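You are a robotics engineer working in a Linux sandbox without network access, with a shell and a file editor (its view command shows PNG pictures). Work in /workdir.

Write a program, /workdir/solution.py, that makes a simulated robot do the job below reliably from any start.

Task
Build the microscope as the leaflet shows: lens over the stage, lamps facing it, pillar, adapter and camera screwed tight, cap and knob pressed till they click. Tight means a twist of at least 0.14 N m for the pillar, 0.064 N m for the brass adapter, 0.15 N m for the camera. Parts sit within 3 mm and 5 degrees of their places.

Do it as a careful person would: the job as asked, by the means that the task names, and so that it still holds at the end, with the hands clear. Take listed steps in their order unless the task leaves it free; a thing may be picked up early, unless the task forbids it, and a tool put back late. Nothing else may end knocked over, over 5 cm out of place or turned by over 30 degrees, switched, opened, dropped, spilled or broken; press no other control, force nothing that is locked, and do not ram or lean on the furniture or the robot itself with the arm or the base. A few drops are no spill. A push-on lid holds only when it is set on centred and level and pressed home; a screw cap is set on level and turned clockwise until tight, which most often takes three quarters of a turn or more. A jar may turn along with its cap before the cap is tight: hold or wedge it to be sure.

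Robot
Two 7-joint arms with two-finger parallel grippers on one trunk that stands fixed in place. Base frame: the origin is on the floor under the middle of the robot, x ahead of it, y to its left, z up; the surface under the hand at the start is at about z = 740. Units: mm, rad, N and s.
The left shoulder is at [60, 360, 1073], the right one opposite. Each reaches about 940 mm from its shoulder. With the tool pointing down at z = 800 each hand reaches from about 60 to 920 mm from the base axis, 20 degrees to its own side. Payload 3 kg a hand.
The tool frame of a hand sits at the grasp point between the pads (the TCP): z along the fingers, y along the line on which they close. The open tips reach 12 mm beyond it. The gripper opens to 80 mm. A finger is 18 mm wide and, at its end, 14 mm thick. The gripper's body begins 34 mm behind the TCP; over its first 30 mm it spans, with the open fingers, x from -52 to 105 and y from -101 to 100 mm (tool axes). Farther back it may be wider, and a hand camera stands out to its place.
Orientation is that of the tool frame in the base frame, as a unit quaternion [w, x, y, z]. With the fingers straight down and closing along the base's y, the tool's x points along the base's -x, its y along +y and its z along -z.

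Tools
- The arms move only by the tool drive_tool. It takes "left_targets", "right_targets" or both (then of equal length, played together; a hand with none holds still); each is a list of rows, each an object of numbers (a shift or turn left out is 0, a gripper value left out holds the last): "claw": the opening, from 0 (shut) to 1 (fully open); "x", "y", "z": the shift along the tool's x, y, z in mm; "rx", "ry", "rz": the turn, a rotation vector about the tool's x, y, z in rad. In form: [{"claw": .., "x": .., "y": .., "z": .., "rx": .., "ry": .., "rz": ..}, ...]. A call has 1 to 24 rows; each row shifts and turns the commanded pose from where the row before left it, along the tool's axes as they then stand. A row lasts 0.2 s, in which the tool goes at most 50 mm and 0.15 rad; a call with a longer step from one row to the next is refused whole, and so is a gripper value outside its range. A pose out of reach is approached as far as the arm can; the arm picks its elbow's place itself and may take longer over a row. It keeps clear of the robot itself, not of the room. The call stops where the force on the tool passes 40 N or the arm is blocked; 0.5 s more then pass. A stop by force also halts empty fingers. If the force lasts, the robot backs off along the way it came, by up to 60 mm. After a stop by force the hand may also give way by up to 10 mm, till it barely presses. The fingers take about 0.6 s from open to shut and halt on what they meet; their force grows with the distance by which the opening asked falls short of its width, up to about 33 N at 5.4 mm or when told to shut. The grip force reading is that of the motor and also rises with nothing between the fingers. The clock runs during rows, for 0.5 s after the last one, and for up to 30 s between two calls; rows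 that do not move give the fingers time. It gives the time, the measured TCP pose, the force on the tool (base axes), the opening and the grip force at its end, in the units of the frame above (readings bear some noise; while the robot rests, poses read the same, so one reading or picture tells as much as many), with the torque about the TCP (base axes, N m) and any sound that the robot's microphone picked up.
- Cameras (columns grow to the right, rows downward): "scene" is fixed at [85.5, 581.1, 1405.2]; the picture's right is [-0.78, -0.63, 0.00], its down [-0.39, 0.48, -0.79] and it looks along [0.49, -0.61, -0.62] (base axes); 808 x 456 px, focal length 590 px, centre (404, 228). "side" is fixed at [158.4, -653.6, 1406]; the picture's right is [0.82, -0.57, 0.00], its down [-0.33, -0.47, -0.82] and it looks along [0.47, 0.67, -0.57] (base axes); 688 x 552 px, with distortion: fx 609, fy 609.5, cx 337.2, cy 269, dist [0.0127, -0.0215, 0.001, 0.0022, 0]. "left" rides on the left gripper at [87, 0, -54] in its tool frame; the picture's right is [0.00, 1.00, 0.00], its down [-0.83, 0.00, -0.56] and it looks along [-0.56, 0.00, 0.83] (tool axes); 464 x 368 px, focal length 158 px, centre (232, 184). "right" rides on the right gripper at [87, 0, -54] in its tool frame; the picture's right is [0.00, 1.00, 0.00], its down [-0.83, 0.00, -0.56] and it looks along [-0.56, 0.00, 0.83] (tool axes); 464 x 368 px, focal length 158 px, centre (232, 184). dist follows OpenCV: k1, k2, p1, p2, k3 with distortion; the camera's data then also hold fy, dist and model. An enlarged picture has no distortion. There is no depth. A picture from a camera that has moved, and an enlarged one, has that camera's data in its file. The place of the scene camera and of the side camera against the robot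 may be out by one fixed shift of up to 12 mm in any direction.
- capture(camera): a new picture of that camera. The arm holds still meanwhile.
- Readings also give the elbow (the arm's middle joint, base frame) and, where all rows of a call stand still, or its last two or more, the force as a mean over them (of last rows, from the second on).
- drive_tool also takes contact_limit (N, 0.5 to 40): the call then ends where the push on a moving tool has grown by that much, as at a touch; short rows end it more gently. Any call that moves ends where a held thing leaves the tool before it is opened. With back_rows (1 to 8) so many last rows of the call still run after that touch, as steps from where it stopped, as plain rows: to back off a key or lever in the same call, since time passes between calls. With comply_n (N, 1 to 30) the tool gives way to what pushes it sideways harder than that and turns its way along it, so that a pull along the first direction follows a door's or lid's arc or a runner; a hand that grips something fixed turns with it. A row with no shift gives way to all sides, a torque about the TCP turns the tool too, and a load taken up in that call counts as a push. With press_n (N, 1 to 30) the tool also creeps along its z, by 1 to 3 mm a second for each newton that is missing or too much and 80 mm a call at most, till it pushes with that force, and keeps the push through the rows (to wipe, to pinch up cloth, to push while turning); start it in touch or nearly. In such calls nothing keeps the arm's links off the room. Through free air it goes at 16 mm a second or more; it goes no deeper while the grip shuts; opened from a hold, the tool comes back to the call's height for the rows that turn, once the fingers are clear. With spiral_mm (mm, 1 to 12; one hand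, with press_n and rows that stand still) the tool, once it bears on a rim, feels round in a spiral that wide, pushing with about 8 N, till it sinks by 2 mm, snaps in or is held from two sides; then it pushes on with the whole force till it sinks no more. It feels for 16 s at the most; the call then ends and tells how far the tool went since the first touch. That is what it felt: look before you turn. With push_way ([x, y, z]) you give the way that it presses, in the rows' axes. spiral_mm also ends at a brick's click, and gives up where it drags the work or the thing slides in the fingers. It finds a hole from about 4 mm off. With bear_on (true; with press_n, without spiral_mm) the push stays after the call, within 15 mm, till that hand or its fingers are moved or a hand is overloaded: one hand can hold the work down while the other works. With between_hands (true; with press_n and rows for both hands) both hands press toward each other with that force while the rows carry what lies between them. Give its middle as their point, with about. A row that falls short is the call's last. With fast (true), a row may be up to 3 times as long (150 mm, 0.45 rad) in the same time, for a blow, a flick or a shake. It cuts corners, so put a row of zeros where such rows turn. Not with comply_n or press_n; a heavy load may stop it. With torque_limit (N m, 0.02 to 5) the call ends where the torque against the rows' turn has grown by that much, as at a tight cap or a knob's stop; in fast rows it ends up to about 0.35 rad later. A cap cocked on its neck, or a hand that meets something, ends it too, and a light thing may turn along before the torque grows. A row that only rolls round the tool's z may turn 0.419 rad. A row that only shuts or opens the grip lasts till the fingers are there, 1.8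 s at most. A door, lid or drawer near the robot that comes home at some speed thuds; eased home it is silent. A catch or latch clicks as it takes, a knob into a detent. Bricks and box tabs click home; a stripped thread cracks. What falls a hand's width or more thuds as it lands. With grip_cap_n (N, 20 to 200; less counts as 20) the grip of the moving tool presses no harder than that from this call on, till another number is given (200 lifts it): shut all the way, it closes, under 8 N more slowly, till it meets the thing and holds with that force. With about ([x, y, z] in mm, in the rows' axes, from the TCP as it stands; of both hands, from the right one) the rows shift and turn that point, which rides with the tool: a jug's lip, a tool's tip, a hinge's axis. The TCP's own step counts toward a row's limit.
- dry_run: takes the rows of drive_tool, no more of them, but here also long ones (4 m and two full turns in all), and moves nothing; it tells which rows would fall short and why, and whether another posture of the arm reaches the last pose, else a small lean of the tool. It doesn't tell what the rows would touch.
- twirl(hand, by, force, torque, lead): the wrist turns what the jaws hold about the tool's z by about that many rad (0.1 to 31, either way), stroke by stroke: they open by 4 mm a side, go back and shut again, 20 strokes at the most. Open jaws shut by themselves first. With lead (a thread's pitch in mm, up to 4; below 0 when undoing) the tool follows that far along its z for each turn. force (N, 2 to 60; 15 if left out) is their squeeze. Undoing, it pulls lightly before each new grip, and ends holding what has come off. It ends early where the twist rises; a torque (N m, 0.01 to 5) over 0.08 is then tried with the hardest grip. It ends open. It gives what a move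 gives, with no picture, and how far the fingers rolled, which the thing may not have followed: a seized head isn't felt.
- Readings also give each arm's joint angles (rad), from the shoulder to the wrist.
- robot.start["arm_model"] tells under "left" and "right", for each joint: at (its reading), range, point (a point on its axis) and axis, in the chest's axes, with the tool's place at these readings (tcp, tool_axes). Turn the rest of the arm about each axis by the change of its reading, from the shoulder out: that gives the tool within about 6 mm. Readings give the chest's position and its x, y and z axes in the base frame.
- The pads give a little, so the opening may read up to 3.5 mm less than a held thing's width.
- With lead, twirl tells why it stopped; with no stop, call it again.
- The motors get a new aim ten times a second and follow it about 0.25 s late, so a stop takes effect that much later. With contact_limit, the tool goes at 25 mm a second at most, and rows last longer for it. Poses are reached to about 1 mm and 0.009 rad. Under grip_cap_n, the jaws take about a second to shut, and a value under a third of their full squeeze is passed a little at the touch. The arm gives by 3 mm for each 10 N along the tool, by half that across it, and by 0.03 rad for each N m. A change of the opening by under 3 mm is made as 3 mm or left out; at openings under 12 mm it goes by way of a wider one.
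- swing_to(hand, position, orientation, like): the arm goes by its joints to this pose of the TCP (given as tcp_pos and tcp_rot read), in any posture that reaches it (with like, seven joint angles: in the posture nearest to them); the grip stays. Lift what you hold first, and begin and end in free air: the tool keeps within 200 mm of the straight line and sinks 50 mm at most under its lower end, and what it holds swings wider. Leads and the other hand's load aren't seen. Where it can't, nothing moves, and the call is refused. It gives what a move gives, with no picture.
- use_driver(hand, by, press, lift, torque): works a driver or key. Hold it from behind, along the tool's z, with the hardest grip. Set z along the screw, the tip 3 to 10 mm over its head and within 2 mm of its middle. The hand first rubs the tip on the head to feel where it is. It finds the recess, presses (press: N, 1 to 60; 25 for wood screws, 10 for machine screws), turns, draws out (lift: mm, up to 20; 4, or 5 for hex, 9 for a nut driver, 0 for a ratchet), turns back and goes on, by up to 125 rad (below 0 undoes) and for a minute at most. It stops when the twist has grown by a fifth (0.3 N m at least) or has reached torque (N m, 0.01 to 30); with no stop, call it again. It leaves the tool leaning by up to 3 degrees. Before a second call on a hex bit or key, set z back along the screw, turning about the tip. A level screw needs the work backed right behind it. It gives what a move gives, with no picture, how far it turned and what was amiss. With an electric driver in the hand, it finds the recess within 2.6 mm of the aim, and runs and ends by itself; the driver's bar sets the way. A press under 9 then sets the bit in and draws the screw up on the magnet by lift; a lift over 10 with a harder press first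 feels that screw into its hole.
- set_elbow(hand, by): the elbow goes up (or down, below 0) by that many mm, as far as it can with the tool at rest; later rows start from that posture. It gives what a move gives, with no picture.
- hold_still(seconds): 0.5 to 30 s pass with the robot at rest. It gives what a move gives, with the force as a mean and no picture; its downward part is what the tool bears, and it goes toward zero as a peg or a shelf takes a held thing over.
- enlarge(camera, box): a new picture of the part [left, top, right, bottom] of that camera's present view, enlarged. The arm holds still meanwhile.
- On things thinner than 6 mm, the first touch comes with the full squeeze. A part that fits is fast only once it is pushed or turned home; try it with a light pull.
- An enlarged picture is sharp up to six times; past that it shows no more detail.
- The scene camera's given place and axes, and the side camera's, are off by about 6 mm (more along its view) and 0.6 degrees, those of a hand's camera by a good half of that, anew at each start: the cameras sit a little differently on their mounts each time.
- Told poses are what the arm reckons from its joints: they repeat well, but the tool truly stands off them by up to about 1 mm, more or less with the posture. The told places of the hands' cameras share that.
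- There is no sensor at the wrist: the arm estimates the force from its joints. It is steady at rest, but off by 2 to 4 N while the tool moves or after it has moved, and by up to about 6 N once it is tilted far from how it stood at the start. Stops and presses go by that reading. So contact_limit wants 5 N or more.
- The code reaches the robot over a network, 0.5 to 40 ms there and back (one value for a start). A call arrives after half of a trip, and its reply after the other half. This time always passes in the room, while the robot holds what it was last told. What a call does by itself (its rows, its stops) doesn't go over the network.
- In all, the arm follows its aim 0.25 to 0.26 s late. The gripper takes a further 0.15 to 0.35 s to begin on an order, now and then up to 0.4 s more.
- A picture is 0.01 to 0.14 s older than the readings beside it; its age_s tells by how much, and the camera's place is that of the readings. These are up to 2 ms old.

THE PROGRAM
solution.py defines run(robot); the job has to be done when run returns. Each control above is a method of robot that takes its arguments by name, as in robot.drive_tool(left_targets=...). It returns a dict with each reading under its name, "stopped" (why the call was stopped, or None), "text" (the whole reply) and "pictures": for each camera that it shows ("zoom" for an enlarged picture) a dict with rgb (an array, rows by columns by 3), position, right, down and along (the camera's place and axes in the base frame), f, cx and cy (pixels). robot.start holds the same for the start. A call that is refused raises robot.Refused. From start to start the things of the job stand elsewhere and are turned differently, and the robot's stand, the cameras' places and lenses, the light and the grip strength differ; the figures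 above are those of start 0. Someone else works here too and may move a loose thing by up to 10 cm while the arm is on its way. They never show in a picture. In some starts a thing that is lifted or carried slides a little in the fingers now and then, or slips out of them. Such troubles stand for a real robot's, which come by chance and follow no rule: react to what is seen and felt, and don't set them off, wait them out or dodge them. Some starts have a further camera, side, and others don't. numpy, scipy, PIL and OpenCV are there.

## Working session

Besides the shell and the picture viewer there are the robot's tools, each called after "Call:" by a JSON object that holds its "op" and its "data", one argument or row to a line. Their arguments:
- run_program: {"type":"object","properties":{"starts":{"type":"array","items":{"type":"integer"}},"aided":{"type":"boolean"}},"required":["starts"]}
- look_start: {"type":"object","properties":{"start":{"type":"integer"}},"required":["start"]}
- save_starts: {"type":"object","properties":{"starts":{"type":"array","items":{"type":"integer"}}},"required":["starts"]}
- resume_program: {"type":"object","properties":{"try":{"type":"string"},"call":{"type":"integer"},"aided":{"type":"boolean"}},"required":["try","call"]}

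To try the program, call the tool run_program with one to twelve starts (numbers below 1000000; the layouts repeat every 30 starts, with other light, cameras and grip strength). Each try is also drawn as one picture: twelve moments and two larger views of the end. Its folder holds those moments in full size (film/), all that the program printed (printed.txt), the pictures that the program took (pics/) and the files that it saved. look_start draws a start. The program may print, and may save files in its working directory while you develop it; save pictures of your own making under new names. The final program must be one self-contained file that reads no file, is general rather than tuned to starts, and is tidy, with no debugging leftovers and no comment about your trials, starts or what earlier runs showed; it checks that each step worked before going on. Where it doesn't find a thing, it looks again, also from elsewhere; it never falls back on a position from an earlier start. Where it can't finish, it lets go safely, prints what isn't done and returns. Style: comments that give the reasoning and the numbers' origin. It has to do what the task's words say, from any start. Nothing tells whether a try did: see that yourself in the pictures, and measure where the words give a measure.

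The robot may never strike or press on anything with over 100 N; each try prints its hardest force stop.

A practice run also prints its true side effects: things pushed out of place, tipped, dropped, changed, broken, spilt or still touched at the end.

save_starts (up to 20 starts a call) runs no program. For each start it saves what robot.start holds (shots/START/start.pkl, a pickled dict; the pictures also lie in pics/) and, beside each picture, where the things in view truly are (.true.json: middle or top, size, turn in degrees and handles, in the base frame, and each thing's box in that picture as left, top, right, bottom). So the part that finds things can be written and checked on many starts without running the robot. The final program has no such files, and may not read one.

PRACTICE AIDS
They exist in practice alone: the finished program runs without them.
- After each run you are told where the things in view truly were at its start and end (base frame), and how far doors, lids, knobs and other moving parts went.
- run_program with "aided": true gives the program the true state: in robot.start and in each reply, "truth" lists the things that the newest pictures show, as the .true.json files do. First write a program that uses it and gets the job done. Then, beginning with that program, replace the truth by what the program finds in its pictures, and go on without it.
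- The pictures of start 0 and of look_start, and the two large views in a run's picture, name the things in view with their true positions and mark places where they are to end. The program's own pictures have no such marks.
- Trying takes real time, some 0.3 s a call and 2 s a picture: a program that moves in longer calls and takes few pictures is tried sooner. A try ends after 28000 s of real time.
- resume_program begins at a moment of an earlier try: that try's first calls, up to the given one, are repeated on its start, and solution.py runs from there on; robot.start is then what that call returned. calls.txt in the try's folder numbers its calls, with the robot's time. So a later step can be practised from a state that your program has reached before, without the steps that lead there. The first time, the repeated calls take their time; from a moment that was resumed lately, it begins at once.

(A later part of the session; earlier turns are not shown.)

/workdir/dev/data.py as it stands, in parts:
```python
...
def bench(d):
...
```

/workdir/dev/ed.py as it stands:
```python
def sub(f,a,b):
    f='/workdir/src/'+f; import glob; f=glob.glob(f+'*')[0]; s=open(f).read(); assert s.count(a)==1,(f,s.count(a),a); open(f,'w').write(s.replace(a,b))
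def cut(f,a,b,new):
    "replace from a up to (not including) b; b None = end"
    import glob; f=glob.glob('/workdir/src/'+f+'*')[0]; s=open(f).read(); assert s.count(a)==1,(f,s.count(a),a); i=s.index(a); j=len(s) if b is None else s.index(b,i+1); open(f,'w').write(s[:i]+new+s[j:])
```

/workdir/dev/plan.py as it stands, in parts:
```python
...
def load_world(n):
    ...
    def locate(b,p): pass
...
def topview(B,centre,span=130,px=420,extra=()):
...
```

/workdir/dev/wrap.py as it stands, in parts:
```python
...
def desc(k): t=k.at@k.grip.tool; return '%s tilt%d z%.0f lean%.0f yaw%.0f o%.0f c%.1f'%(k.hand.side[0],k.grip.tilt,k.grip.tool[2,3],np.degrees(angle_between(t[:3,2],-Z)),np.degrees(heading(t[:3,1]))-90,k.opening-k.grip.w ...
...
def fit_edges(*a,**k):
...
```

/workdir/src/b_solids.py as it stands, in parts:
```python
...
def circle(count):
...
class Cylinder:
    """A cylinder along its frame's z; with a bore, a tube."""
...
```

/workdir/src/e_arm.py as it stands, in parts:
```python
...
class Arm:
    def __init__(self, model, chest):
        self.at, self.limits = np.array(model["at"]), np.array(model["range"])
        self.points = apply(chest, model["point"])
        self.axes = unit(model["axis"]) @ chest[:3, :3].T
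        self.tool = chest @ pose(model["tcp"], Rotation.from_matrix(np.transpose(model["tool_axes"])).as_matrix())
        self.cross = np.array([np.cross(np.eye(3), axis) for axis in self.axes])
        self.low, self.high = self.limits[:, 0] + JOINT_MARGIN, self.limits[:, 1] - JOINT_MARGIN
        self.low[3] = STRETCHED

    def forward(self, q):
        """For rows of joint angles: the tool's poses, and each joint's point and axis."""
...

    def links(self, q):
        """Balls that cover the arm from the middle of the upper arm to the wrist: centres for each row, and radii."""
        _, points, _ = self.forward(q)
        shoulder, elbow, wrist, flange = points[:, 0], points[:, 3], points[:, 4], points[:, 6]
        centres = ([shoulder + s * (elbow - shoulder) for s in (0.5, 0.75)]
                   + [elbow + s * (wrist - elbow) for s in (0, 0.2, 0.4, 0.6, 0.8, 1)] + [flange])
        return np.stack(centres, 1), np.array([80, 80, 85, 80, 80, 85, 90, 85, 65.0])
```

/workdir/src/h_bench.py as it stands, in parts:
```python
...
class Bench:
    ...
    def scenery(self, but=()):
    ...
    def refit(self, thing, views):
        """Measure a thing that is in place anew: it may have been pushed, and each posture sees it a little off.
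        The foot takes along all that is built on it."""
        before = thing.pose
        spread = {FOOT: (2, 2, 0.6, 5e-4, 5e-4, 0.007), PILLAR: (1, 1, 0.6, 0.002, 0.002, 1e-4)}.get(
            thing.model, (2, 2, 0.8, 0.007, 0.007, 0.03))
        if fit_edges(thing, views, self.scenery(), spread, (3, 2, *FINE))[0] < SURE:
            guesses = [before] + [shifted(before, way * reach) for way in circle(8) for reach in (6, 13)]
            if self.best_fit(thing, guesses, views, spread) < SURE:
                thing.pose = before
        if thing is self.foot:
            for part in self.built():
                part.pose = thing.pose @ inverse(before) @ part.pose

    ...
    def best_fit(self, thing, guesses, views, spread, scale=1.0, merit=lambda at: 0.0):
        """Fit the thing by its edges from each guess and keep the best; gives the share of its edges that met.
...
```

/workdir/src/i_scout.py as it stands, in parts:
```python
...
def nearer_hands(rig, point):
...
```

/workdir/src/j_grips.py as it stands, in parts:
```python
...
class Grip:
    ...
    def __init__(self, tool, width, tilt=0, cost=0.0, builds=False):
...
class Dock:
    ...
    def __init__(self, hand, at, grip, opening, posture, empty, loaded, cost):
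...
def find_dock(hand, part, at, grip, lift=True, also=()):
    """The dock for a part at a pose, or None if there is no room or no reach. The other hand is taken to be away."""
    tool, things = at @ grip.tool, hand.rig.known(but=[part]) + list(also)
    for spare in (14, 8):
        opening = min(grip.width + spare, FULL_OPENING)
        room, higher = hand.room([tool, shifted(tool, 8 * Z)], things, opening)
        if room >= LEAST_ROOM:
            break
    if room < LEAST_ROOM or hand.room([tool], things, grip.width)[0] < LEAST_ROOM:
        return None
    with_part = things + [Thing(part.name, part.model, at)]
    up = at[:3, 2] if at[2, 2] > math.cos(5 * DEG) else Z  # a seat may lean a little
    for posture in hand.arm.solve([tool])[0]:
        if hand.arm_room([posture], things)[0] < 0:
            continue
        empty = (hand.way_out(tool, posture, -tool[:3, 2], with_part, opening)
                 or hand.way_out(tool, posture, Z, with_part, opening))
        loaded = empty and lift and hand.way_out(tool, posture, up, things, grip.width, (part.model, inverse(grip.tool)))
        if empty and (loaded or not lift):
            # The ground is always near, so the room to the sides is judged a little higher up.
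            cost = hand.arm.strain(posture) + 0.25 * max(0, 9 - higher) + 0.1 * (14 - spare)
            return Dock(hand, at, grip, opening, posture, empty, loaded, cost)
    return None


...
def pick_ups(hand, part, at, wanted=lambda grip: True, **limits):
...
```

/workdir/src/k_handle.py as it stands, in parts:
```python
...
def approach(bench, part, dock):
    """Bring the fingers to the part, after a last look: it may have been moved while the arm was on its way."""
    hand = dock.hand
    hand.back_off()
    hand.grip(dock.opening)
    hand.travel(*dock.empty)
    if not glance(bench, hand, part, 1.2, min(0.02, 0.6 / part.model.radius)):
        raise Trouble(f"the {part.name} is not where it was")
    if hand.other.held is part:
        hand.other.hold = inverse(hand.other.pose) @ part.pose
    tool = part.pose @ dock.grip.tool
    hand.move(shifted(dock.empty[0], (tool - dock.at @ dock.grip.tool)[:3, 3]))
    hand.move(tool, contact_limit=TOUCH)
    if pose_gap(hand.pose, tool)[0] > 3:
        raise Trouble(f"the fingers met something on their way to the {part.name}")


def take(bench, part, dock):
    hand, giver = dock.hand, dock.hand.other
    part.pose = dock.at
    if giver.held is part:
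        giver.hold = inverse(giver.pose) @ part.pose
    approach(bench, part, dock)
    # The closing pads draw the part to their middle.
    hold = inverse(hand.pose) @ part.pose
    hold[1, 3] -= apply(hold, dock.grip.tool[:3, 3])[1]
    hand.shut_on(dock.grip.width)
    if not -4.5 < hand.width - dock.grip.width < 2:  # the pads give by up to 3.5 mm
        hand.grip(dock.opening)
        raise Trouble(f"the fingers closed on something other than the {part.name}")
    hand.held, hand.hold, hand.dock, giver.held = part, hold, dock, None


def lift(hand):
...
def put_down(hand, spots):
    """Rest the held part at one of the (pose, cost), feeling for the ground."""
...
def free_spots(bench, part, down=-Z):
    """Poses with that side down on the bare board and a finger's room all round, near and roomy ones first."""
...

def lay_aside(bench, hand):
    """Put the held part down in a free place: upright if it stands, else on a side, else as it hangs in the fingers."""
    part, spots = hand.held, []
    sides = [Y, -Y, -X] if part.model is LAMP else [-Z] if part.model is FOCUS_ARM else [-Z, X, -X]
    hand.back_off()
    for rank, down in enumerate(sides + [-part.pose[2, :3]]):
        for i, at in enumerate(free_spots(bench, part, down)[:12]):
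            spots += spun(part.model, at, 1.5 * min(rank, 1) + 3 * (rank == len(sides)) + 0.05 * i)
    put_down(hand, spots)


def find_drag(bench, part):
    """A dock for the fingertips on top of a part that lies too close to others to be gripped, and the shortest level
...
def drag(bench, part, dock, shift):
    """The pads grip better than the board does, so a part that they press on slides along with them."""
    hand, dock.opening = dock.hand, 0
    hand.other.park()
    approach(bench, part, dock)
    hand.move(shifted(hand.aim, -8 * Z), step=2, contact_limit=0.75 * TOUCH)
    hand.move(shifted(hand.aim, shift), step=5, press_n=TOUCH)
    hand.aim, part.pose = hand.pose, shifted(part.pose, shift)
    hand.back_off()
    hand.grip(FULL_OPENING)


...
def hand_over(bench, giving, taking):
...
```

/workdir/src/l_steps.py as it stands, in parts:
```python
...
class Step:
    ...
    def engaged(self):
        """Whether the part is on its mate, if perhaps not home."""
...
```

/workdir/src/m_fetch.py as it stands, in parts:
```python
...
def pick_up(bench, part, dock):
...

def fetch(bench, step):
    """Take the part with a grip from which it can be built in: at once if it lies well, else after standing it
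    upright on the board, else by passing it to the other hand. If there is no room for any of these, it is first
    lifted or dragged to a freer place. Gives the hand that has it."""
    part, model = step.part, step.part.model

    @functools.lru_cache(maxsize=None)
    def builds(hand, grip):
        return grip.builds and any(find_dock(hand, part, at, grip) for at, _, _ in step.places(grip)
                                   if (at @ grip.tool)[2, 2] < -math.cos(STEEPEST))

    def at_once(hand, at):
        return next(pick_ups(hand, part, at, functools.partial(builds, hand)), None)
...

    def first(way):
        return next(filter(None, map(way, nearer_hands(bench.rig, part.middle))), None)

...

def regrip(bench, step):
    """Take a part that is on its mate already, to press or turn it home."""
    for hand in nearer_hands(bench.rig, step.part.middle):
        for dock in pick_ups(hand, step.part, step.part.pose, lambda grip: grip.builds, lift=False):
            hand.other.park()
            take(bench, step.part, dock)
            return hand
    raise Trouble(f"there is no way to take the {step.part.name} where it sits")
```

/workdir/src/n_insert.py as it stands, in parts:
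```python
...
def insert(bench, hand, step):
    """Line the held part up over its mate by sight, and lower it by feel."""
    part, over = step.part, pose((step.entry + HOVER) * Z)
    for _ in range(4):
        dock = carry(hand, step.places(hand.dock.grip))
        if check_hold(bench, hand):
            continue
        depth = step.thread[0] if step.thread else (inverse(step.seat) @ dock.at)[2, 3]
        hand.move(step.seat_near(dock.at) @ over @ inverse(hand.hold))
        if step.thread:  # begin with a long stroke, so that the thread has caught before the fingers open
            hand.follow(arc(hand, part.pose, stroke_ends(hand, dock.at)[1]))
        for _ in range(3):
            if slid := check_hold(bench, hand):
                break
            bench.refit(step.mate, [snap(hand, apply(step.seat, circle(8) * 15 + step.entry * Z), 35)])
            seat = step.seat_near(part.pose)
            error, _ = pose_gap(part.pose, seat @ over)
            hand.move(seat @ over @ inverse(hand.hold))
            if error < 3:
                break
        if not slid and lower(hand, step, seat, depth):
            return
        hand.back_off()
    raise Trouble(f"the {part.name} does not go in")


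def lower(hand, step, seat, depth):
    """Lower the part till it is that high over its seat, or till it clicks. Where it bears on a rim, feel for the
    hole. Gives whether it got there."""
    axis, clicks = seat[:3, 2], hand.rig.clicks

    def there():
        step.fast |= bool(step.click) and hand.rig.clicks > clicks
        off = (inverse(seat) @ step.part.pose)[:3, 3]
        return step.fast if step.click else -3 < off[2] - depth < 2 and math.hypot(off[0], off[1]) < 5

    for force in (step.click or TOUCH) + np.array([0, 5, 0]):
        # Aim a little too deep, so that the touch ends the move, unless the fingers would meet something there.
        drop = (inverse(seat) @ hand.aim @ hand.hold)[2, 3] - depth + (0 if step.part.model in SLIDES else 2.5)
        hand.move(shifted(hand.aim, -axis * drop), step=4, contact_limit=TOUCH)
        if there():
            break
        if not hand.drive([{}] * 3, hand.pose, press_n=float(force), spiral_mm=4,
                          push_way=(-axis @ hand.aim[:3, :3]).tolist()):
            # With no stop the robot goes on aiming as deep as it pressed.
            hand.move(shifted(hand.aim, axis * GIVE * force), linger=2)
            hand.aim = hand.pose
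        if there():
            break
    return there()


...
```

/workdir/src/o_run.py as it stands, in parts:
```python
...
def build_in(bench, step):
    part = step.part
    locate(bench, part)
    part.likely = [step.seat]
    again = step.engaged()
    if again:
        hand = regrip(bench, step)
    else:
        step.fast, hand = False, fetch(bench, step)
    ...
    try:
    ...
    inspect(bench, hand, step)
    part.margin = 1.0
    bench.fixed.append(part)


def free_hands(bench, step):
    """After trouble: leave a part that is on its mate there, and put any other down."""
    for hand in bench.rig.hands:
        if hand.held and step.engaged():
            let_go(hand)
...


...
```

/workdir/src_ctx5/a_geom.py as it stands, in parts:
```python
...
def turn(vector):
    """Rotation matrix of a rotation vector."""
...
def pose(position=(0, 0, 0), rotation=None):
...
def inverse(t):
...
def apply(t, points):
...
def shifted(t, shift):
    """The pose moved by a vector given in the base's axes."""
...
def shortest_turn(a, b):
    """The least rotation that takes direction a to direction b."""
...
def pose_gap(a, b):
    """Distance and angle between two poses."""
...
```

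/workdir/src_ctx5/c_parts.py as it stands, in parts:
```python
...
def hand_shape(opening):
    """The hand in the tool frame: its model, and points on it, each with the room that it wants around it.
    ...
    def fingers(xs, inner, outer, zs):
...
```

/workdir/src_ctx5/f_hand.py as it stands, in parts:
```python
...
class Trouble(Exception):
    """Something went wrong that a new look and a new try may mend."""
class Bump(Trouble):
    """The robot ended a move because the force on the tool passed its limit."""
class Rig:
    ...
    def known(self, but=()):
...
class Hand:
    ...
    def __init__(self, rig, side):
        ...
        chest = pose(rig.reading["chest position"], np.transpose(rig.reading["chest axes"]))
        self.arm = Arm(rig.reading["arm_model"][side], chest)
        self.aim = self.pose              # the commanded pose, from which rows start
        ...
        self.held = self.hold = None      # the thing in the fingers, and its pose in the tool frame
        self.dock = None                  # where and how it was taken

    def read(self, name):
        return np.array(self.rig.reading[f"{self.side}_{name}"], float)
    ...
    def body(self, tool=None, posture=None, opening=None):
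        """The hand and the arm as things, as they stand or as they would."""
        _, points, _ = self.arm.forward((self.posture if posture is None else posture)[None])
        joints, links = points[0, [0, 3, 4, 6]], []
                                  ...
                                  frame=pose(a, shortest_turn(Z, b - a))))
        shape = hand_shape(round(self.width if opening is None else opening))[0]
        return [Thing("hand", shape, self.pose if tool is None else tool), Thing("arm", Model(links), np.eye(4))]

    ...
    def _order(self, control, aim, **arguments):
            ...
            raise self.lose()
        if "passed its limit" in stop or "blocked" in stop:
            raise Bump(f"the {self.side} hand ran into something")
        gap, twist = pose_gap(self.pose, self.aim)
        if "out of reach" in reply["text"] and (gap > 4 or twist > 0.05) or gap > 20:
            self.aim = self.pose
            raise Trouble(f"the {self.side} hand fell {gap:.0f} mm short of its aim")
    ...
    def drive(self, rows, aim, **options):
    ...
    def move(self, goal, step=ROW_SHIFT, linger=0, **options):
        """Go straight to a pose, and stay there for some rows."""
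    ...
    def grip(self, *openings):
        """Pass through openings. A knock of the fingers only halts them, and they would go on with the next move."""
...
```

View /workdir/pics/a.png

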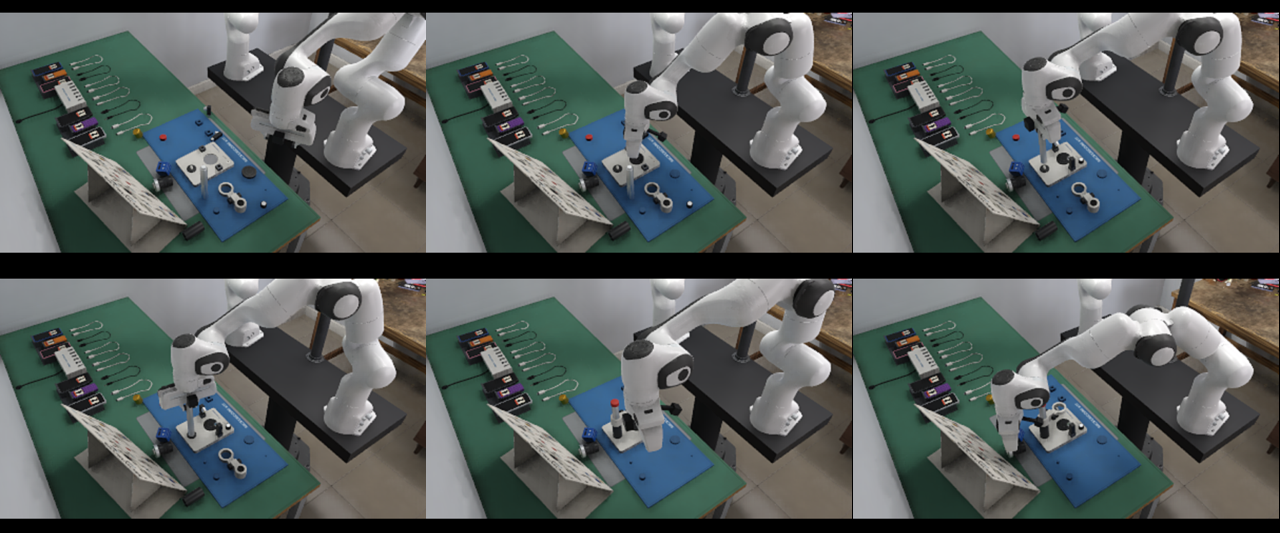

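```bash
cd /workdir && cp -r src src_ctx6 && cat > /tmp/e1.py <<'EOF'
exec(open('/workdir/dev/ed.py').read())
# 1. forearm bulge
sub('e','''    def __init__(self, model, chest):
        self.at, self.limits''','''    def __init__(self, model, chest, sign):
        self.sign = sign  # the arms are mirror images: 1 for the left, -1 for the right
        self.at, self.limits''')
cut('e','    def links(self, q):',None,'''    def links(self, q):
        """Balls that cover the arm from the middle of the upper arm to the wrist: centres for each row, and radii.
        The forearm holds the wrist from the robot's inner side, where it stands out by 130 mm."""
        _, points, axes = self.forward(q)
        shoulder, elbow, wrist, flange = points[:, 0], points[:, 3], points[:, 4], points[:, 6]
        centres = ([shoulder + s * (elbow - shoulder) for s in (0.5, 0.75)]
                   + [elbow + s * (wrist - elbow) for s in (0, 0.2, 0.4, 0.6, 0.8, 1)] + [flange]
                   + [elbow + s * (wrist - elbow) - out * self.sign * axes[:, 5]
                      for s, out in ((0.6, 50), (0.8, 70), (1, 78))])
        return np.stack(centres, 1), np.array([80, 80, 85, 80, 80, 80, 80, 85, 65, 50, 48, 62.0])
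''')
sub('f','Arm(rig.reading["arm_model"][side], chest)','Arm(rig.reading["arm_model"][side], chest, self.sign)')
cut('f','        _, points, _ = self.arm.forward((self.posture if posture','        shape = hand_shape(round(self.width if opening is None else opening))[0]','''        _, (points,), (axes,) = self.arm.forward((self.posture if posture is None else posture)[None])
        shoulder, elbow, wrist, flange = points[[0, 3, 4, 6]]
        links = [Cylinder(2 * radius, -0.7 * radius, np.linalg.norm(b - a) + 0.7 * radius, LIGHT,
                          frame=pose(a, shortest_turn(Z, b - a)))
                 for a, b, radius in ((shoulder, elbow, 80), (elbow, wrist, 80), (wrist, flange, 60),
                                      (wrist, wrist - 90 * self.sign * axes[5], 58))]
''')
sub('f','''        if "passed its limit" in stop or "blocked" in stop:
            raise Bump(f"the {self.side} hand ran into something")
''','''        if "passed its limit" in stop or "blocked" in stop:
            raise Bump(f"the {self.side} hand ran into something")
        if "leant on" in reply["text"]:
            raise Trouble(f"the {self.side} arm touched something")
''')
# 2. taboo docks
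sub('f','''        self.dock = None                  # where and how it was taken
''','''        self.dock = None                  # where and how it was taken
        self.mishaps = []                 # tool poses at which taking a thing has failed
''')
sub('j','''    tool, things = at @ grip.tool, hand.rig.known(but=[part]) + list(also)
''','''    tool, things = at @ grip.tool, hand.rig.known(but=[part]) + list(also)
    if any(np.less(pose_gap(tool, failed), (12, 0.4)).all() for failed in hand.mishaps):
        return None
''')
sub('k','''    hand.move(shifted(dock.empty[0], (tool - dock.at @ dock.grip.tool)[:3, 3]))
    hand.move(tool, contact_limit=TOUCH)
''','''    hand.mishaps.append(tool)  # till it has gone well
    hand.move(shifted(dock.empty[0], (tool - dock.at @ dock.grip.tool)[:3, 3]))
    hand.move(tool, contact_limit=TOUCH)
''')
sub('k','''    hand.held, hand.hold, hand.dock, giver.held = part, hold, dock, None
''','''    hand.held, hand.hold, hand.dock, giver.held = part, hold, dock, None
    hand.mishaps.pop()
''')
sub('k','''    hand.move(shifted(hand.aim, shift), step=5, press_n=TOUCH)
''','''    hand.move(shifted(hand.aim, shift), step=2, press_n=TOUCH)
''')
# 3. neighbours
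sub('k','''def lay_aside(bench, hand):
    """Put the held part down in a free place: upright if it stands, else on a side, else as it hangs in the fingers."""
''','''def lay_aside(bench, hand, clear_of=None):
    """Put the held part down in a free place: upright if it stands, else on a side, else as it hangs in the fingers.
    If it was in another part's way, it goes farther from that than the hand is wide."""
''')
sub('k','''        for i, at in enumerate(free_spots(bench, part, down)[:12]):
''','''        free = [at for at in free_spots(bench, part, down)
                if not clear_of or np.linalg.norm(at[:3, 3] - clear_of.middle) > 170]
        for i, at in enumerate(free[:12]):
''')
cut('m','def fetch(bench, step):','    part, model = step.part, step.part.model','''def with_either_hand(bench, part, way):
    """The first plan that the way gives for a hand, the nearer hand first."""
    return next(filter(None, map(way, nearer_hands(bench.rig, part.middle))), None)


def any_pick_up(bench, part):
    return with_either_hand(bench, part, lambda hand: next(pick_ups(hand, part, part.pose, steepest=60 * DEG), None))


def in_the_way(bench, part):
    """The loose neighbours without any one of which the part could be picked up."""
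    for other in sorted(bench.scenery(but=bench.fixed + [part]), key=lambda p: np.linalg.norm(p.middle - part.middle)):
        if np.linalg.norm(other.middle - part.middle) < 200:
            other.astray = True
            freed, other.astray = any_pick_up(bench, part), False
            if freed:
                yield other


def make_room(bench, part):
    """Lift the part to a freer place; else a neighbour; else drag it. Gives whether there was a way."""
    if dock := any_pick_up(bench, part):
        lay_aside(bench, pick_up(bench, part, dock))
        return True
    for neighbour in in_the_way(bench, part):
        locate(bench, neighbour)
        if dock := any_pick_up(bench, neighbour):
            lay_aside(bench, pick_up(bench, neighbour, dock), clear_of=part)
            return True
    if plan := find_drag(bench, part):
        drag(bench, part, *plan)
    return bool(plan)


def fetch(bench, step):
    """Take the part with a grip from which it can be built in: at once if it lies well, else after standing it
    upright on the board, else by passing it to the other hand, if need be after making room for one of these.
    Gives the hand that has it."""
''')
cut('m','    def first(way):','def regrip(','''    first = functools.partial(with_either_hand, bench, part)
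    for _ in range(6):
        if dock := first(lambda hand: at_once(hand, part.pose)):
            return pick_up(bench, part, dock)
        if model is not LAMP and (plan := first(by_standing)):  # a lamp would have to balance on its plug
            put_down(pick_up(bench, part, plan[0]), plan[1])
        elif plan := first(functools.partial(by_passing, 0)) or first(functools.partial(by_passing, 90)):
            hand = pick_up(bench, part, plan[0])
            hand_over(bench, *plan[1])
            return hand.other
        elif not make_room(bench, part):
            break
        locate(bench, part)
    raise no_way(bench, part)


def no_way(bench, part):
    """With nothing else left, the ways that have failed get another chance."""
    for hand in bench.rig.hands:
        hand.mishaps.clear()
    return Trouble(f"there is no way to take the {part.name}")


''')
sub('m','''    raise Trouble(f"there is no way to take the {step.part.name} where it sits")''','''    raise no_way(bench, step.part)''')
sub('o','''        if hand.held and step.engaged():''','''        if hand.held is step.part and step.engaged():''')
sub('o','''    part.margin = 1.0
    bench.fixed.append(part)
''','''    part.margin = 1.0
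    bench.fixed.append(part)
    for either in bench.rig.hands:
        either.mishaps.clear()
''')
# refit fallback
sub('h','''        if fit_edges(thing, views, self.scenery(), spread, (3, 2, *FINE))[0] < SURE:
            guesses = [before] + [shifted(before, way * reach) for way in circle(8) for reach in (6, 13)]
            if self.best_fit(thing, guesses, views, spread) < SURE:
                thing.pose = before
''','''        share, _ = fit_edges(thing, views, self.scenery(), spread, (3, 2, *FINE))
        if share < SURE:
            guesses = [before] + [shifted(before, way * reach) for way in circle(8) for reach in (6, 13)]
            if self.best_fit(thing, guesses, views, spread) < max(SURE, share + 0.15):
                thing.pose = before
''')
EOF
python3 /tmp/e1.py && sed -n '/===== focus arm/,/===== cap/p' runs/032_start64/log.txt | cut -c1-170 | head -70
```

```text
[620 t897] ===== focus arm cpu86
[626 t905] locate focus arm [557.4 235.8 765.2] t0 -> 
[628 t911] take focus arm [557.4 235.8 765.2] t0 r tilt0 z13 lean0 yaw-249 o14 c0.0
[635 t920]    ~ glance focus arm [-0.1 -0.1 -0.2] [-0. -0. -0.] 0.75
[640 t927]    ! r [572.  196.5 794.2] F [-0. -1. -1.] w14.0 stopped in row 1 (right hand): the held thing left the tool; the comma 
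[640 t927] Trouble: the focus arm slipped out of the right hand.
[640 t927] ===== focus arm cpu89
[640 t927] search focus arm [557.1 235.3 798.3] t1
[641 t928]    ! r [571.7 196.3 793.8] F [ 1. -2. -1.] w0.0 stopped (right hand): the held thing left the tool; the commanded pose 
[659 t952] locate focus arm [558.9 236.4 765.1] t0 -> 
[661 t957] take focus arm [558.9 236.4 765.1] t0 r tilt0 z13 lean0 yaw-250 o14 c0.0
[668 t966]    ~ glance focus arm [-0.4  0.1 -0. ] [-0. -0. -0.] 0.75
[676 t974]    ~ check_hold focus arm [-0.7 -0.4  0.1] [-0.8  0.   0.2] 0.37
[676 t974] insert r focus arm [557.6 235.5 808.7] t1
[682 t982]    ~ check_hold focus arm [ 0.3 -0.  -0.1] [-0.4  0.  -0. ] 0.57
[686 t985]    ~ check_hold focus arm [ 0.5  0.3 -0.3] [ 0.3 -0.3 -0. ] 0.54
[687 t985]    ~ refit pillar [-0.9  0.5 -0.5] [0.1 0.1 0. ] 0.48
[689 t992]    ! r [529.6 -15.4 927.1] F [ 3. -0. -1.] w55.8 stopped in row 14 (right hand): the force on the tool changed by as mu 
[690 t1005]    ! r [529.8 -25.5 923.9] F [-4.  5.  6.] w55.0  
[692 t1008]    ! r [530.1 -26.6 923.8] F [-0.  3. -0.] w55.0 stopped in row 3 (right hand): the force on the tool changed by as muc 
[693 t1022]    ! r [529.8 -19.2 920.1] F [-1. -2.  1.] w54.8 stopped in row 3 (right hand): it sank and bears again, or is held fro 
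[694 t1023]    ! r [529.7 -18.8 920. ] F [-1. -1. -1.] w54.8 stopped in row 3 (right hand): the force on the tool changed by as muc 
[695 t1032]    ! r [530.3 -22.5 915.3] F [-2. -2.  0.] w54.8 stopped in row 3 (right hand): it sank and bears again, or is held fro 
[695 t1032] lower r focus arm [572.3 -26.  920.8] t5 0.00 -> 0.00
[700 t1035]    ~ check_hold focus arm [-2.   0.  11.9] [ -0.5 -13.8  -0.1] 0.27
[700 t1035] Trouble: there is no way to put the focus arm in its place.
[700 t1035] lay_aside r
[700 t1035] put_down r
[704 t1044]    ! r [510.7 178.9 765.4] F [-1. -0. -0.] w54.8 stopped in row 6 (right hand): the force on the tool changed by as muc 
[709 t1050] ===== focus arm cpu101
[720 t1064] locate focus arm [552.8 164.3 765.3] t0 -> 
[720 t1064] take focus arm [552.8 164.3 765.3] t0 l tilt0 z13 lean0 yaw-18 o14 c0.0
[724 t1071]    ~ glance focus arm [-0.2  0.  -0.3] [ 0.  0. -0.] 0.79
[732 t1079]    ~ check_hold focus arm [-0.1 -0.2  0.1] [ 0.5  0.2 -0.3] 0.42
[732 t1079] insert l focus arm [552.1 163.9 809.5] t1
[738 t1086]    ~ check_hold focus arm [ 0.7 -0.4 -6.3] [-0.3  8.5 -0.3] 0.39
[743 t1090]    ~ check_hold focus arm [  1.    0.4 -19.5] [-0.7 29.1  0.3] 0.57
[743 t1090] Trouble: there is no way to put the focus arm in its place.
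[743 t1090] lay_aside l
[744 t1093] put_down l
[754 t1107] ===== focus arm cpu110
[760 t1114] locate focus arm [545.3 160.2 765.1] t0 -> 
[760 t1114] take focus arm [545.3 160.2 765.1] t0 l tilt0 z25 lean0 yaw0 o14 c0.0
[764 t1122]    ~ glance focus arm [ 0.1 -0.2 -0. ] [-0. -0.  0.] 0.78
[771 t1130]    ~ check_hold focus arm [ 0.2 -0.2 -0.5] [ 0.  -0.3  0. ] 0.73
[771 t1130] put_down l
[774 t1135]    ! l [594.  209.4 774. ] F [-2.  1.  0.] w41.8 stopped in row 6 (left hand): the force on the tool changed by as much 
[785 t1148] locate focus arm [545.3 209.2 765. ] t0 -> 
[785 t1148] take focus arm [545.3 209.2 765. ] t0 l tilt0 z13 lean0 yaw0 o14 c0.0
[789 t1156]    ~ glance focus arm [ 0.3  0.1 -0.1] [ 0.  0. -0.] 0.77
[797 t1164]    ~ check_hold focus arm [ 0.2 -0.3 -0. ] [-0.1  0.4 -0. ] 0.32
[797 t1164] insert l focus arm [545.9 208.9 807.7] t0
[803 t1171]    ~ check_hold focus arm [ 0.1  0.7 -0.7] [0.4 0.2 0.2] 0.47
[807 t1175]    ~ check_hold focus arm [-0.2 -0.4  0.8] [-0.2  0.  -0. ] 0.48
[808 t1175]    ~ refit pillar [ 0.  -0.4 -0. ] [ 0.  0. -0.] 0.58
[811 t1185] lower l focus arm [571.5 -15.5 853.7] t0 0.00 -> 1.00
[811 t1185] centre_lens l
[824 t1199]    ~ refit foot [-0.3  0.  -0. ] [ 0.  0. -0.] 0.83
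[832 t1209]    ~ refit pillar [ 0.8 -0.3 -0. ] [0. 0. 0.] 0.73
[832 t1209] focus arm: 0.8 mm aside, 1.2 mm above, 1.5 degrees off its seat (0.67)
[832 t1209] ===== cap cpu125
```

```bash
cd /workdir && for r in 032_start77 032_start82 030_start65 030_start41; do echo $r; sed -n '/===== focus arm/,/===== cap/p' runs/$r/log.txt | cut -c1-150 | grep -v glance | head -14; done; cat dev/pull.py | head -30
```

```text
032_start77
[543 t768] ===== focus arm cpu68
[549 t776] locate focus arm [625.4 305.2 765.4] t0 -> 
[549 t776] take focus arm [625.4 305.2 765.4] t0 l tilt0 z13 lean0 yaw5 o14 c0.0
[561 t790]    ~ check_hold focus arm [ 1.2 -0.6 -0.5] [-0.2  0.7  0.1] 0.48
[561 t790] insert l focus arm [627.  305.5 796.4] t1
[567 t797]    ~ check_hold focus arm [  0.3   1.4 -10.8] [ 0.2 14.1  1.1] 0.52
[572 t802]    ~ check_hold focus arm [ 0.4 -0.5 -0.3] [ 0.1  1.7 -0.2] 0.50
[576 t806]    ~ check_hold focus arm [ 0.3 -0.1 -0.4] [ 0.2  0.1 -0. ] 0.52
[577 t806]    ~ refit pillar [0. 0. 0.] [0. 0. 0.] 0.00
[580 t816] lower l focus arm [621.6  33.6 854.6] t0 0.00 -> 1.00
[580 t816] centre_lens l
[593 t830]    ~ refit foot [-0.   0.2 -0.1] [ 0.  0. -0.] 0.82
[601 t839]    ~ refit pillar [-0.2 -0.  -0. ] [-0. -0.  0.] 0.73
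[601 t839] focus arm: 0.4 mm aside, 0.7 mm above, 1.1 degrees off its seat (0.62)
032_start82
[529 t747] ===== focus arm cpu62
[535 t754] locate focus arm [563.7 277.8 765.6] t0 -> 
[535 t754] take focus arm [563.7 277.8 765.6] t0 l tilt0 z13 lean0 yaw89 o14 c1.4
[547 t770]    ~ check_hold focus arm [-0.3  0.5 -0.5] [-0.6 -0.   0.4] 0.46
[547 t770] insert l focus arm [563.4 277.9 821. ] t1
[552 t777]    ~ check_hold focus arm [ 0.4 -0.1  0.6] [ 0.4  0.3 -0.5] 0.42
[556 t781]    ~ check_hold focus arm [-0.1  0.4 -0.5] [-0.3 -0.6  0.7] 0.56
[557 t781]    ~ refit pillar [0. 0. 0.] [0. 0. 0.] 0.50
[560 t791] lower l focus arm [572.2  85.6 853.2] t0 0.00 -> 1.00
[560 t791] centre_lens l
[573 t806]    ~ refit foot [0.  0.1 0.2] [0. 0. 0.] 0.83
[581 t816]    ~ refit pillar [-0.2  0.3  0.1] [-0. -0.  0.] 0.85
[581 t816] focus arm: 0.2 mm aside, 0.7 mm above, 1.5 degrees off its seat (0.67)
[581 t816] ===== cap cpu76
030_start65
[432 t746] ===== focus arm cpu216
[438 t753] locate focus arm [479.9 300.4 765.6] t0 -> 
[438 t753] take focus arm [479.9 300.4 765.6] t0 l tilt0 z13 lean0 yaw-0 o14 c0.4
[448 t771] insert l focus arm [480.  302.2 796.9] t0
[449 t772]    ! l [499.9 199.5 906.2] F [-2. -1.  1.] w5.2 stopped (left hand): the held thing left the tool; the commanded pose  
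[449 t772] Trouble: the focus arm slipped out of the left hand.
[449 t772] ===== focus arm cpu219
[449 t772] search focus arm [541.2 200.3 910.6] t2
[464 t791] locate focus arm [495.5 225.4 765.4] t0 -> 
[464 t791] take focus arm [495.5 225.4 765.4] t0 l tilt0 z25 lean0 yaw11 o14 c0.0
[473 t807] put_down l l tilt0 z25 lean0 yaw0 o14 c0.0
[476 t809]    ~ check_hold focus arm [-0.5  0.9 -0.5] [-0.1 -0.4  0.5] 0.73
[478 t812]    ! l [544.  309.1 774.1] F [-1.  1.  2.] w41.8 stopped in row 7 (left hand): the force on the tool changed by as much 
[487 t822] locate focus arm [495.1 310.2 765.4] t0 -> 
030_start41
[391 t643] ===== focus arm cpu80
[397 t651] locate focus arm [630.5 200.9 766. ] t1 -> 
[397 t651] take focus arm [630.5 200.9 766. ] t1 l tilt0 z13 lean1 yaw0 o14 c0.0
[406 t665] insert l focus arm [629.9 200.6 797. ] t0
[413 t670]    ~ check_hold focus arm [-0.2  0.2  0.1] [ 0.2  0.8 -0.3] 0.63
[413 t670]    ~ refit pillar [ 0.   0.1 -0. ] [-0.  0. -0.] 0.88
[416 t679] lower l focus arm [672.7 -13.7 855.2] t0 0.00 -> 1.00
[416 t679] centre_lens l
[426 t690]    ~ refit foot [-0.  -0.1  0. ] [0. 0. 0.] 0.85
[432 t700]    ~ refit pillar [-0.2  0.  -0. ] [ 0. -0.  0.] 0.76
[432 t700] focus arm: 0.6 mm aside, 1.0 mm above, 1.5 degrees off its seat (0.64)
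[432 t700] ===== cap cpu86
"""sideways pull during each first lowering: python3 dev/pull.py part run..."""
import sys,glob,re; sys.path.insert(0,'/workdir/dev')
from rec import *
for pat in sys.argv[2:]:
  for d in sorted(glob.glob('/workdir/runs/'+pat+'*')):
    L=[l for l in open(d+'/log.txt') if re.search(r'lower . '+sys.argv[1],l)]
    if not L: continue
    C=[c for c in calls(d)[1:] if 'refused' not in c[2]]; out=[]
    for l in L:
        n=int(l[1:].split()[0]); s={'l':'left','r':'right'}[l.split()[3]]; m=n
        while C[m-1][0]!='enlarge' and m>n-12: m-=1
        a=np.array(C[m][2][s+'_tcp_pos']); b=np.array(C[n-1][2][s+'_tcp_pos'])
        out.append('%s %s calls%d F%s %s'%(s[0],(b-a).round(1),n-m-1,np.round(C[n-1][2][s+'_wrist_force']),l.split()[-1][0]))
    print(d[-11:],' | '.join(out))
```

```bash
cd /workdir && cat > /tmp/e2.py <<'EOF'
exec(open('/workdir/dev/ed.py').read())
sub('n','''    """Line the held part up over its mate by sight, and lower it by feel."""
    part, over = step.part, pose((step.entry + HOVER) * Z)
    for _ in range(4):
        dock = carry''','''    """Line the held part up over its mate by sight, and lower it by feel.

    The focus arm pivots in the pads under less than 3 N at its collar, so it can't feel for the pillar; new tries aim
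    a little to either side instead. Its collar goes first, by most of its play: friction then frees it, while the
    other way round it would lock."""
    part = step.part
    for aside in (0, 0, 1, -1, 0):
        over = pose((step.entry + HOVER) * Z)
        if part.model is FOCUS_ARM:
            over = over @ pose(aside * Y, turn(Y * 1.5 * DEG))
        dock = carry''')
sub('n','''        if there():
            break
        if not hand.drive(''','''        if there() or step.part.model is FOCUS_ARM:
            break
        if not hand.drive(''')
EOF
python3 /tmp/e2.py && cat dev/plan.py | head -80; ls dev/worlds
```

```text
"""offline: plan every fetch for the collected starts.  python3 dev/plan.py b|v 31 34 ..."""
exec(open('/workdir/dev/st.py').read())
exec(open('/workdir/dev/data.py').read().split('\n',2)[2])
import os
def world(d):
    f='/workdir/dev/worlds/%s.pkl'%d[-2:]
    if not os.path.exists(f):
        rig,V,T,B=bench(d)
        if os.path.exists('/tmp/world_%s.pkl'%d[-2:]):
            for p,a in zip(B.parts,pickle.load(open('/tmp/world_%s.pkl'%d[-2:],'rb'))): p.pose=a
        else:
            vs=[v for v in V if v.tag[0] in('leaflet','survey')]; B.assign(B.parts,vs,B.area(PART_AREA))
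            for p in B.parts:
                c=[v for v in V if v.tag[0]==TN.get(p.name,p.name) and np.linalg.norm(p.middle-v.tag[1])<35]; old=p.pose
                if c and B.pinpoint(p,c)<SURE: p.pose=old
        with open(d+'/calls.pkl','rb') as h: start=pickle.load(h)[2]
        pickle.dump((start,[t.pose for t in B.fixed[:4]+B.parts]),open(f,'wb'))
    return load_world(d[-2:])
def load_world(n):
    start,P=pickle.load(open('/workdir/dev/worlds/%s.pkl'%n,'rb')); rig=Rig(Fake(start)); B=Bench(rig)
    for t,a in zip(B.fixed[:4]+B.parts,P): t.pose=a
    for p in B.parts: p.margin=3.0
    return rig,B
def plan_all(rig,B,name,brief=True,only=None):
    global pick_up,put_down,locate,hand_over,drag
    out=[]
    def pick_up(b,p,k): out.append('take '+desc(k)); p.pose=k.at; k.hand.dock=k; k.hand.held=p; return k.hand
    def put_down(h,spots):
        k=next(docks(h,cur[0],[(at,h.dock.grip,c) for at,c in spots]))
        out.append('DOWN '+desc(k)+' at %s t%.0f'%((inverse(B.board.pose)@k.at)[:2,3].round(),np.degrees(angle_between(k.at[:3,2],Z)))); cur[0].pose=k.at; h.held=None
    def locate(b,p): pass
    def drag(b,p,k,sh): out.append('DRAG %s %s'%(desc(k),sh.round())); p.pose=shifted(p.pose,sh)
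    def hand_over(b,g,t): out.append('PASS '+desc(g)+' > '+desc(t)+' at %s'%g.at[:3,3].round()); t.hand.dock=t
    Hand.park=Hand.back_off=lambda s:None; cur=[0]
    for st in leaflet_steps(B):
        out.clear(); cur[0]=p=st.part; t0=time.time()
        if p.pose is None: print(name,p.name,'UNSEEN'); p.pose=st.seat; continue
        t=np.degrees(angle_between(p.pose[:3,2],Z)); where=(inverse(B.board.pose)@p.pose@pose(p.model.middle))[:3,3].round()
        try:
            if only and p.name not in only: raise KeyError
            h=fetch(B,st); k=next(docks(h,p,st.places(h.dock.grip))); out.append('put '+desc(k)+' h%.0f'%(inverse(st.seat)@k.at)[2,3])
            p.pose=st.seat_near(k.at)
        except Trouble as e: out.append('FAIL '+str(e)); p.pose=st.seat
        except KeyError: p.pose=st.seat; out.append('skip')
        if p.model.round: p.pose=st.seat
        if p.model is FOCUS_ARM: p.pose=st.seat@pose(rotation=turn(-1.9*DEG*Y))
        for h in rig.hands: h.held=None
        p.margin=1.0; B.fixed.append(p)
        if out[-1]!='skip' and (not brief or len(out)>4-(out[1:2]or[''])[0].startswith('xx') or 'DRAG' in out[0] or 'FAIL' in out[-1] or time.time()-t0>15): print(name,p.name[:6],where,'t%.0f %.1fs'%(t,time.time()-t0),' | '.join(out),flush=True)
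def main():
    os.makedirs('/workdir/dev/worlds',exist_ok=True)
    for n in sys.argv[2:]:
        ds=[d for d in DS if d[-2:]==n]
        plan_all(*(world(ds[0]) if ds else load_world(n)),n,sys.argv[1]=='b')
def topview(B,centre,span=130,px=420,extra=()):
    g=np.linspace(-span,span,px); P=np.stack(np.meshgrid(-g,-g,indexing='ij'),-1).reshape(-1,2)+centre[:2]
    O=np.column_stack([P,np.full(len(P),1200.)]); ray=np.tile([0,0,-500.],(len(P),1)); H=np.full(len(P),700.); C=np.zeros((len(P),3))
    pal=np.array([(60,60,60),(230,230,230),(230,40,40),(220,180,40),(40,80,240),(70,130,200),(60,140,100),(150,150,130)])
    for t in B.scenery()+list(extra):
        b=inverse(t.pose); e=t.model.entries(apply(b,O),ray@t.pose[:3,:3]); h=1200-500*e.min(0); m=h>H
        H[m]=h[m]; C[m]=pal[np.array([s.colour for s in t.model.solids])[e.argmin(0)[m]]]
    H=H.reshape(px,px); im=(C.reshape(px,px,3)*np.clip(0.7+(H[...,None]-748)/60,0.4,1.1)).clip(0,255).astype('u1')
    im[np.abs(cv2.Laplacian(H,-1))>2]=0
    return im
def from_run(run,k=0):
    rig,B,steps=load_state(run,k); d=glob.glob('/workdir/runs/'+run)[0]
    with open(d+'/calls.pkl','rb') as h: start=pickle.load(h)[2]
    return start,[t.pose for t in B.fixed[:4]+B.parts]
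if __name__=='__main__' and len(sys.argv)>2: main()
30.pkl
31.pkl
32.pkl
33.pkl
34.pkl
37.pkl
38.pkl
39.pkl
41.pkl
44.pkl
46.pkl
47.pkl
52.pkl
54.pkl
56.pkl
57.pkl
59.pkl
65.pkl
```

```bash
cd /workdir && export OMP_NUM_THREADS=1 && (timeout 500 python3 dev/plan.py b 30 37 38 > /tmp/p1.txt 2>&1 & timeout 500 python3 dev/plan.py b 52 31 59 > /tmp/p2.txt 2>&1; wait); cut -c1-420 /tmp/p1.txt /tmp/p2.txt
```

```text
30 lamp [170. -14. -10.] t96 10.2s take r tilt-150 z30 lean20 yaw-28 o14 c1.4 | DOWN r tilt-150 z30 lean30 yaw30 o14 c0.2 at [  37. -222.] t90 | take r tilt90 z23 lean0 yaw-240 o14 c0.4 | PASS r tilt90 z23 lean65 yaw-266 o14 c1.2 > l tilt0 z55 lean35 yaw-165 o14 c1.4 at [587. -30. 866.] | put l tilt0 z55 lean0 yaw-90 o14 c0.0 h0
37 lamp [ -45. -148.   -7.] t90 10.6s take r tilt150 z30 lean31 yaw21 o14 c0.5 | DOWN r tilt150 z30 lean30 yaw0 o14 c0.0 at [ -18. -119.] t90 | take l tilt90 z23 lean0 yaw-90 o14 c0.0 | PASS l tilt90 z23 lean49 yaw-90 o14 c0.8 > r tilt0 z55 lean49 yaw-201 o14 c1.9 at [544.   6. 877.] | put r tilt0 z55 lean0 yaw-270 o14 c0.0 h0
37 lens [176. -51.   2.] t95 33.5s take r tilt-150 z13 lean56 yaw-132 o14 c2.8 | DOWN r tilt-150 z13 lean60 yaw-60 o14 c0.1 at [  58. -207.] t90 | take r tilt-90 z22 lean0 yaw-60 o14 c0.0 | PASS r tilt-90 z22 lean28 yaw-90 o14 c0.0 > l tilt0 z70 lean62 yaw-90 o14 c2.8 at [559. -48. 877.] | put l tilt0 z70 lean2 yaw0 o14 c0.0 h0
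52 lens [217.  -4.  -0.] t84 36.6s FAIL there is no way to take the lens
52 camera [180. -58.   3.] t17 26.6s DRAG r tilt0 z64 lean0 yaw0 o14 c0.0 [34.  9.  0.] | take l tilt-60 z33 lean49 yaw-139 o14 c1.4 | DOWN l tilt-60 z33 lean60 yaw-150 o14 c0.1 at [ 115. -200.] t0 | take r tilt0 z37 lean0 yaw30 o14 c0.0 | put r tilt0 z37 lean2 yaw-0 o14 c0.0 h0
```

```bash
cd /workdir && export OMP_NUM_THREADS=1 && cat > /tmp/t.py <<'EOF'
import sys; sys.argv=sys.argv[:1]
exec(open('/workdir/dev/plan.py').read())
from PIL import Image
ims=[]
for n in ('52','37','31'):
    rig,B=load_world(n); ims.append(topview(B,apply(B.board.pose,(110,0,0)),260,420))
    lens=[p for p in B.parts if p.name=='lens'][0]
    for p in B.parts:
        w=apply(inverse(B.board.pose),p.middle)
        if w[0]>100 and abs(w[1])<200:
            t0=time.time(); k=any_pick_up(B,p); print(n,p.name,w.round(),k and desc(k),'%.1f'%(time.time()-t0))
Image.fromarray(np.hstack(ims)).save('/workdir/pics/a.png')
EOF
python3 /tmp/t.py
```

```text
52 camera [180. -58.   3.] l tilt15 z37 lean12 yaw41 o14 c0.0 0.1
52 pillar [113. 130.  73.] l tilt0 z156 lean0 yaw0 o14 c0.0 0.1
52 lens [217.  -4.  -0.] l tilt90 z63 lean6 yaw-9 o14 c0.0 0.4
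37 pillar [114. 129.  73.] l tilt0 z156 lean0 yaw0 o14 c0.0 0.0
37 lens [176. -51.   2.] r tilt105 z19 lean10 yaw49 o14 c0.0 0.5
31 pillar [113. 130.  73.] l tilt0 z156 lean0 yaw-0 o14 c0.0 0.0
31 lens [222. -60.   8.] l tilt75 z64 lean10 yaw-0 o14 c0.0 0.1
```

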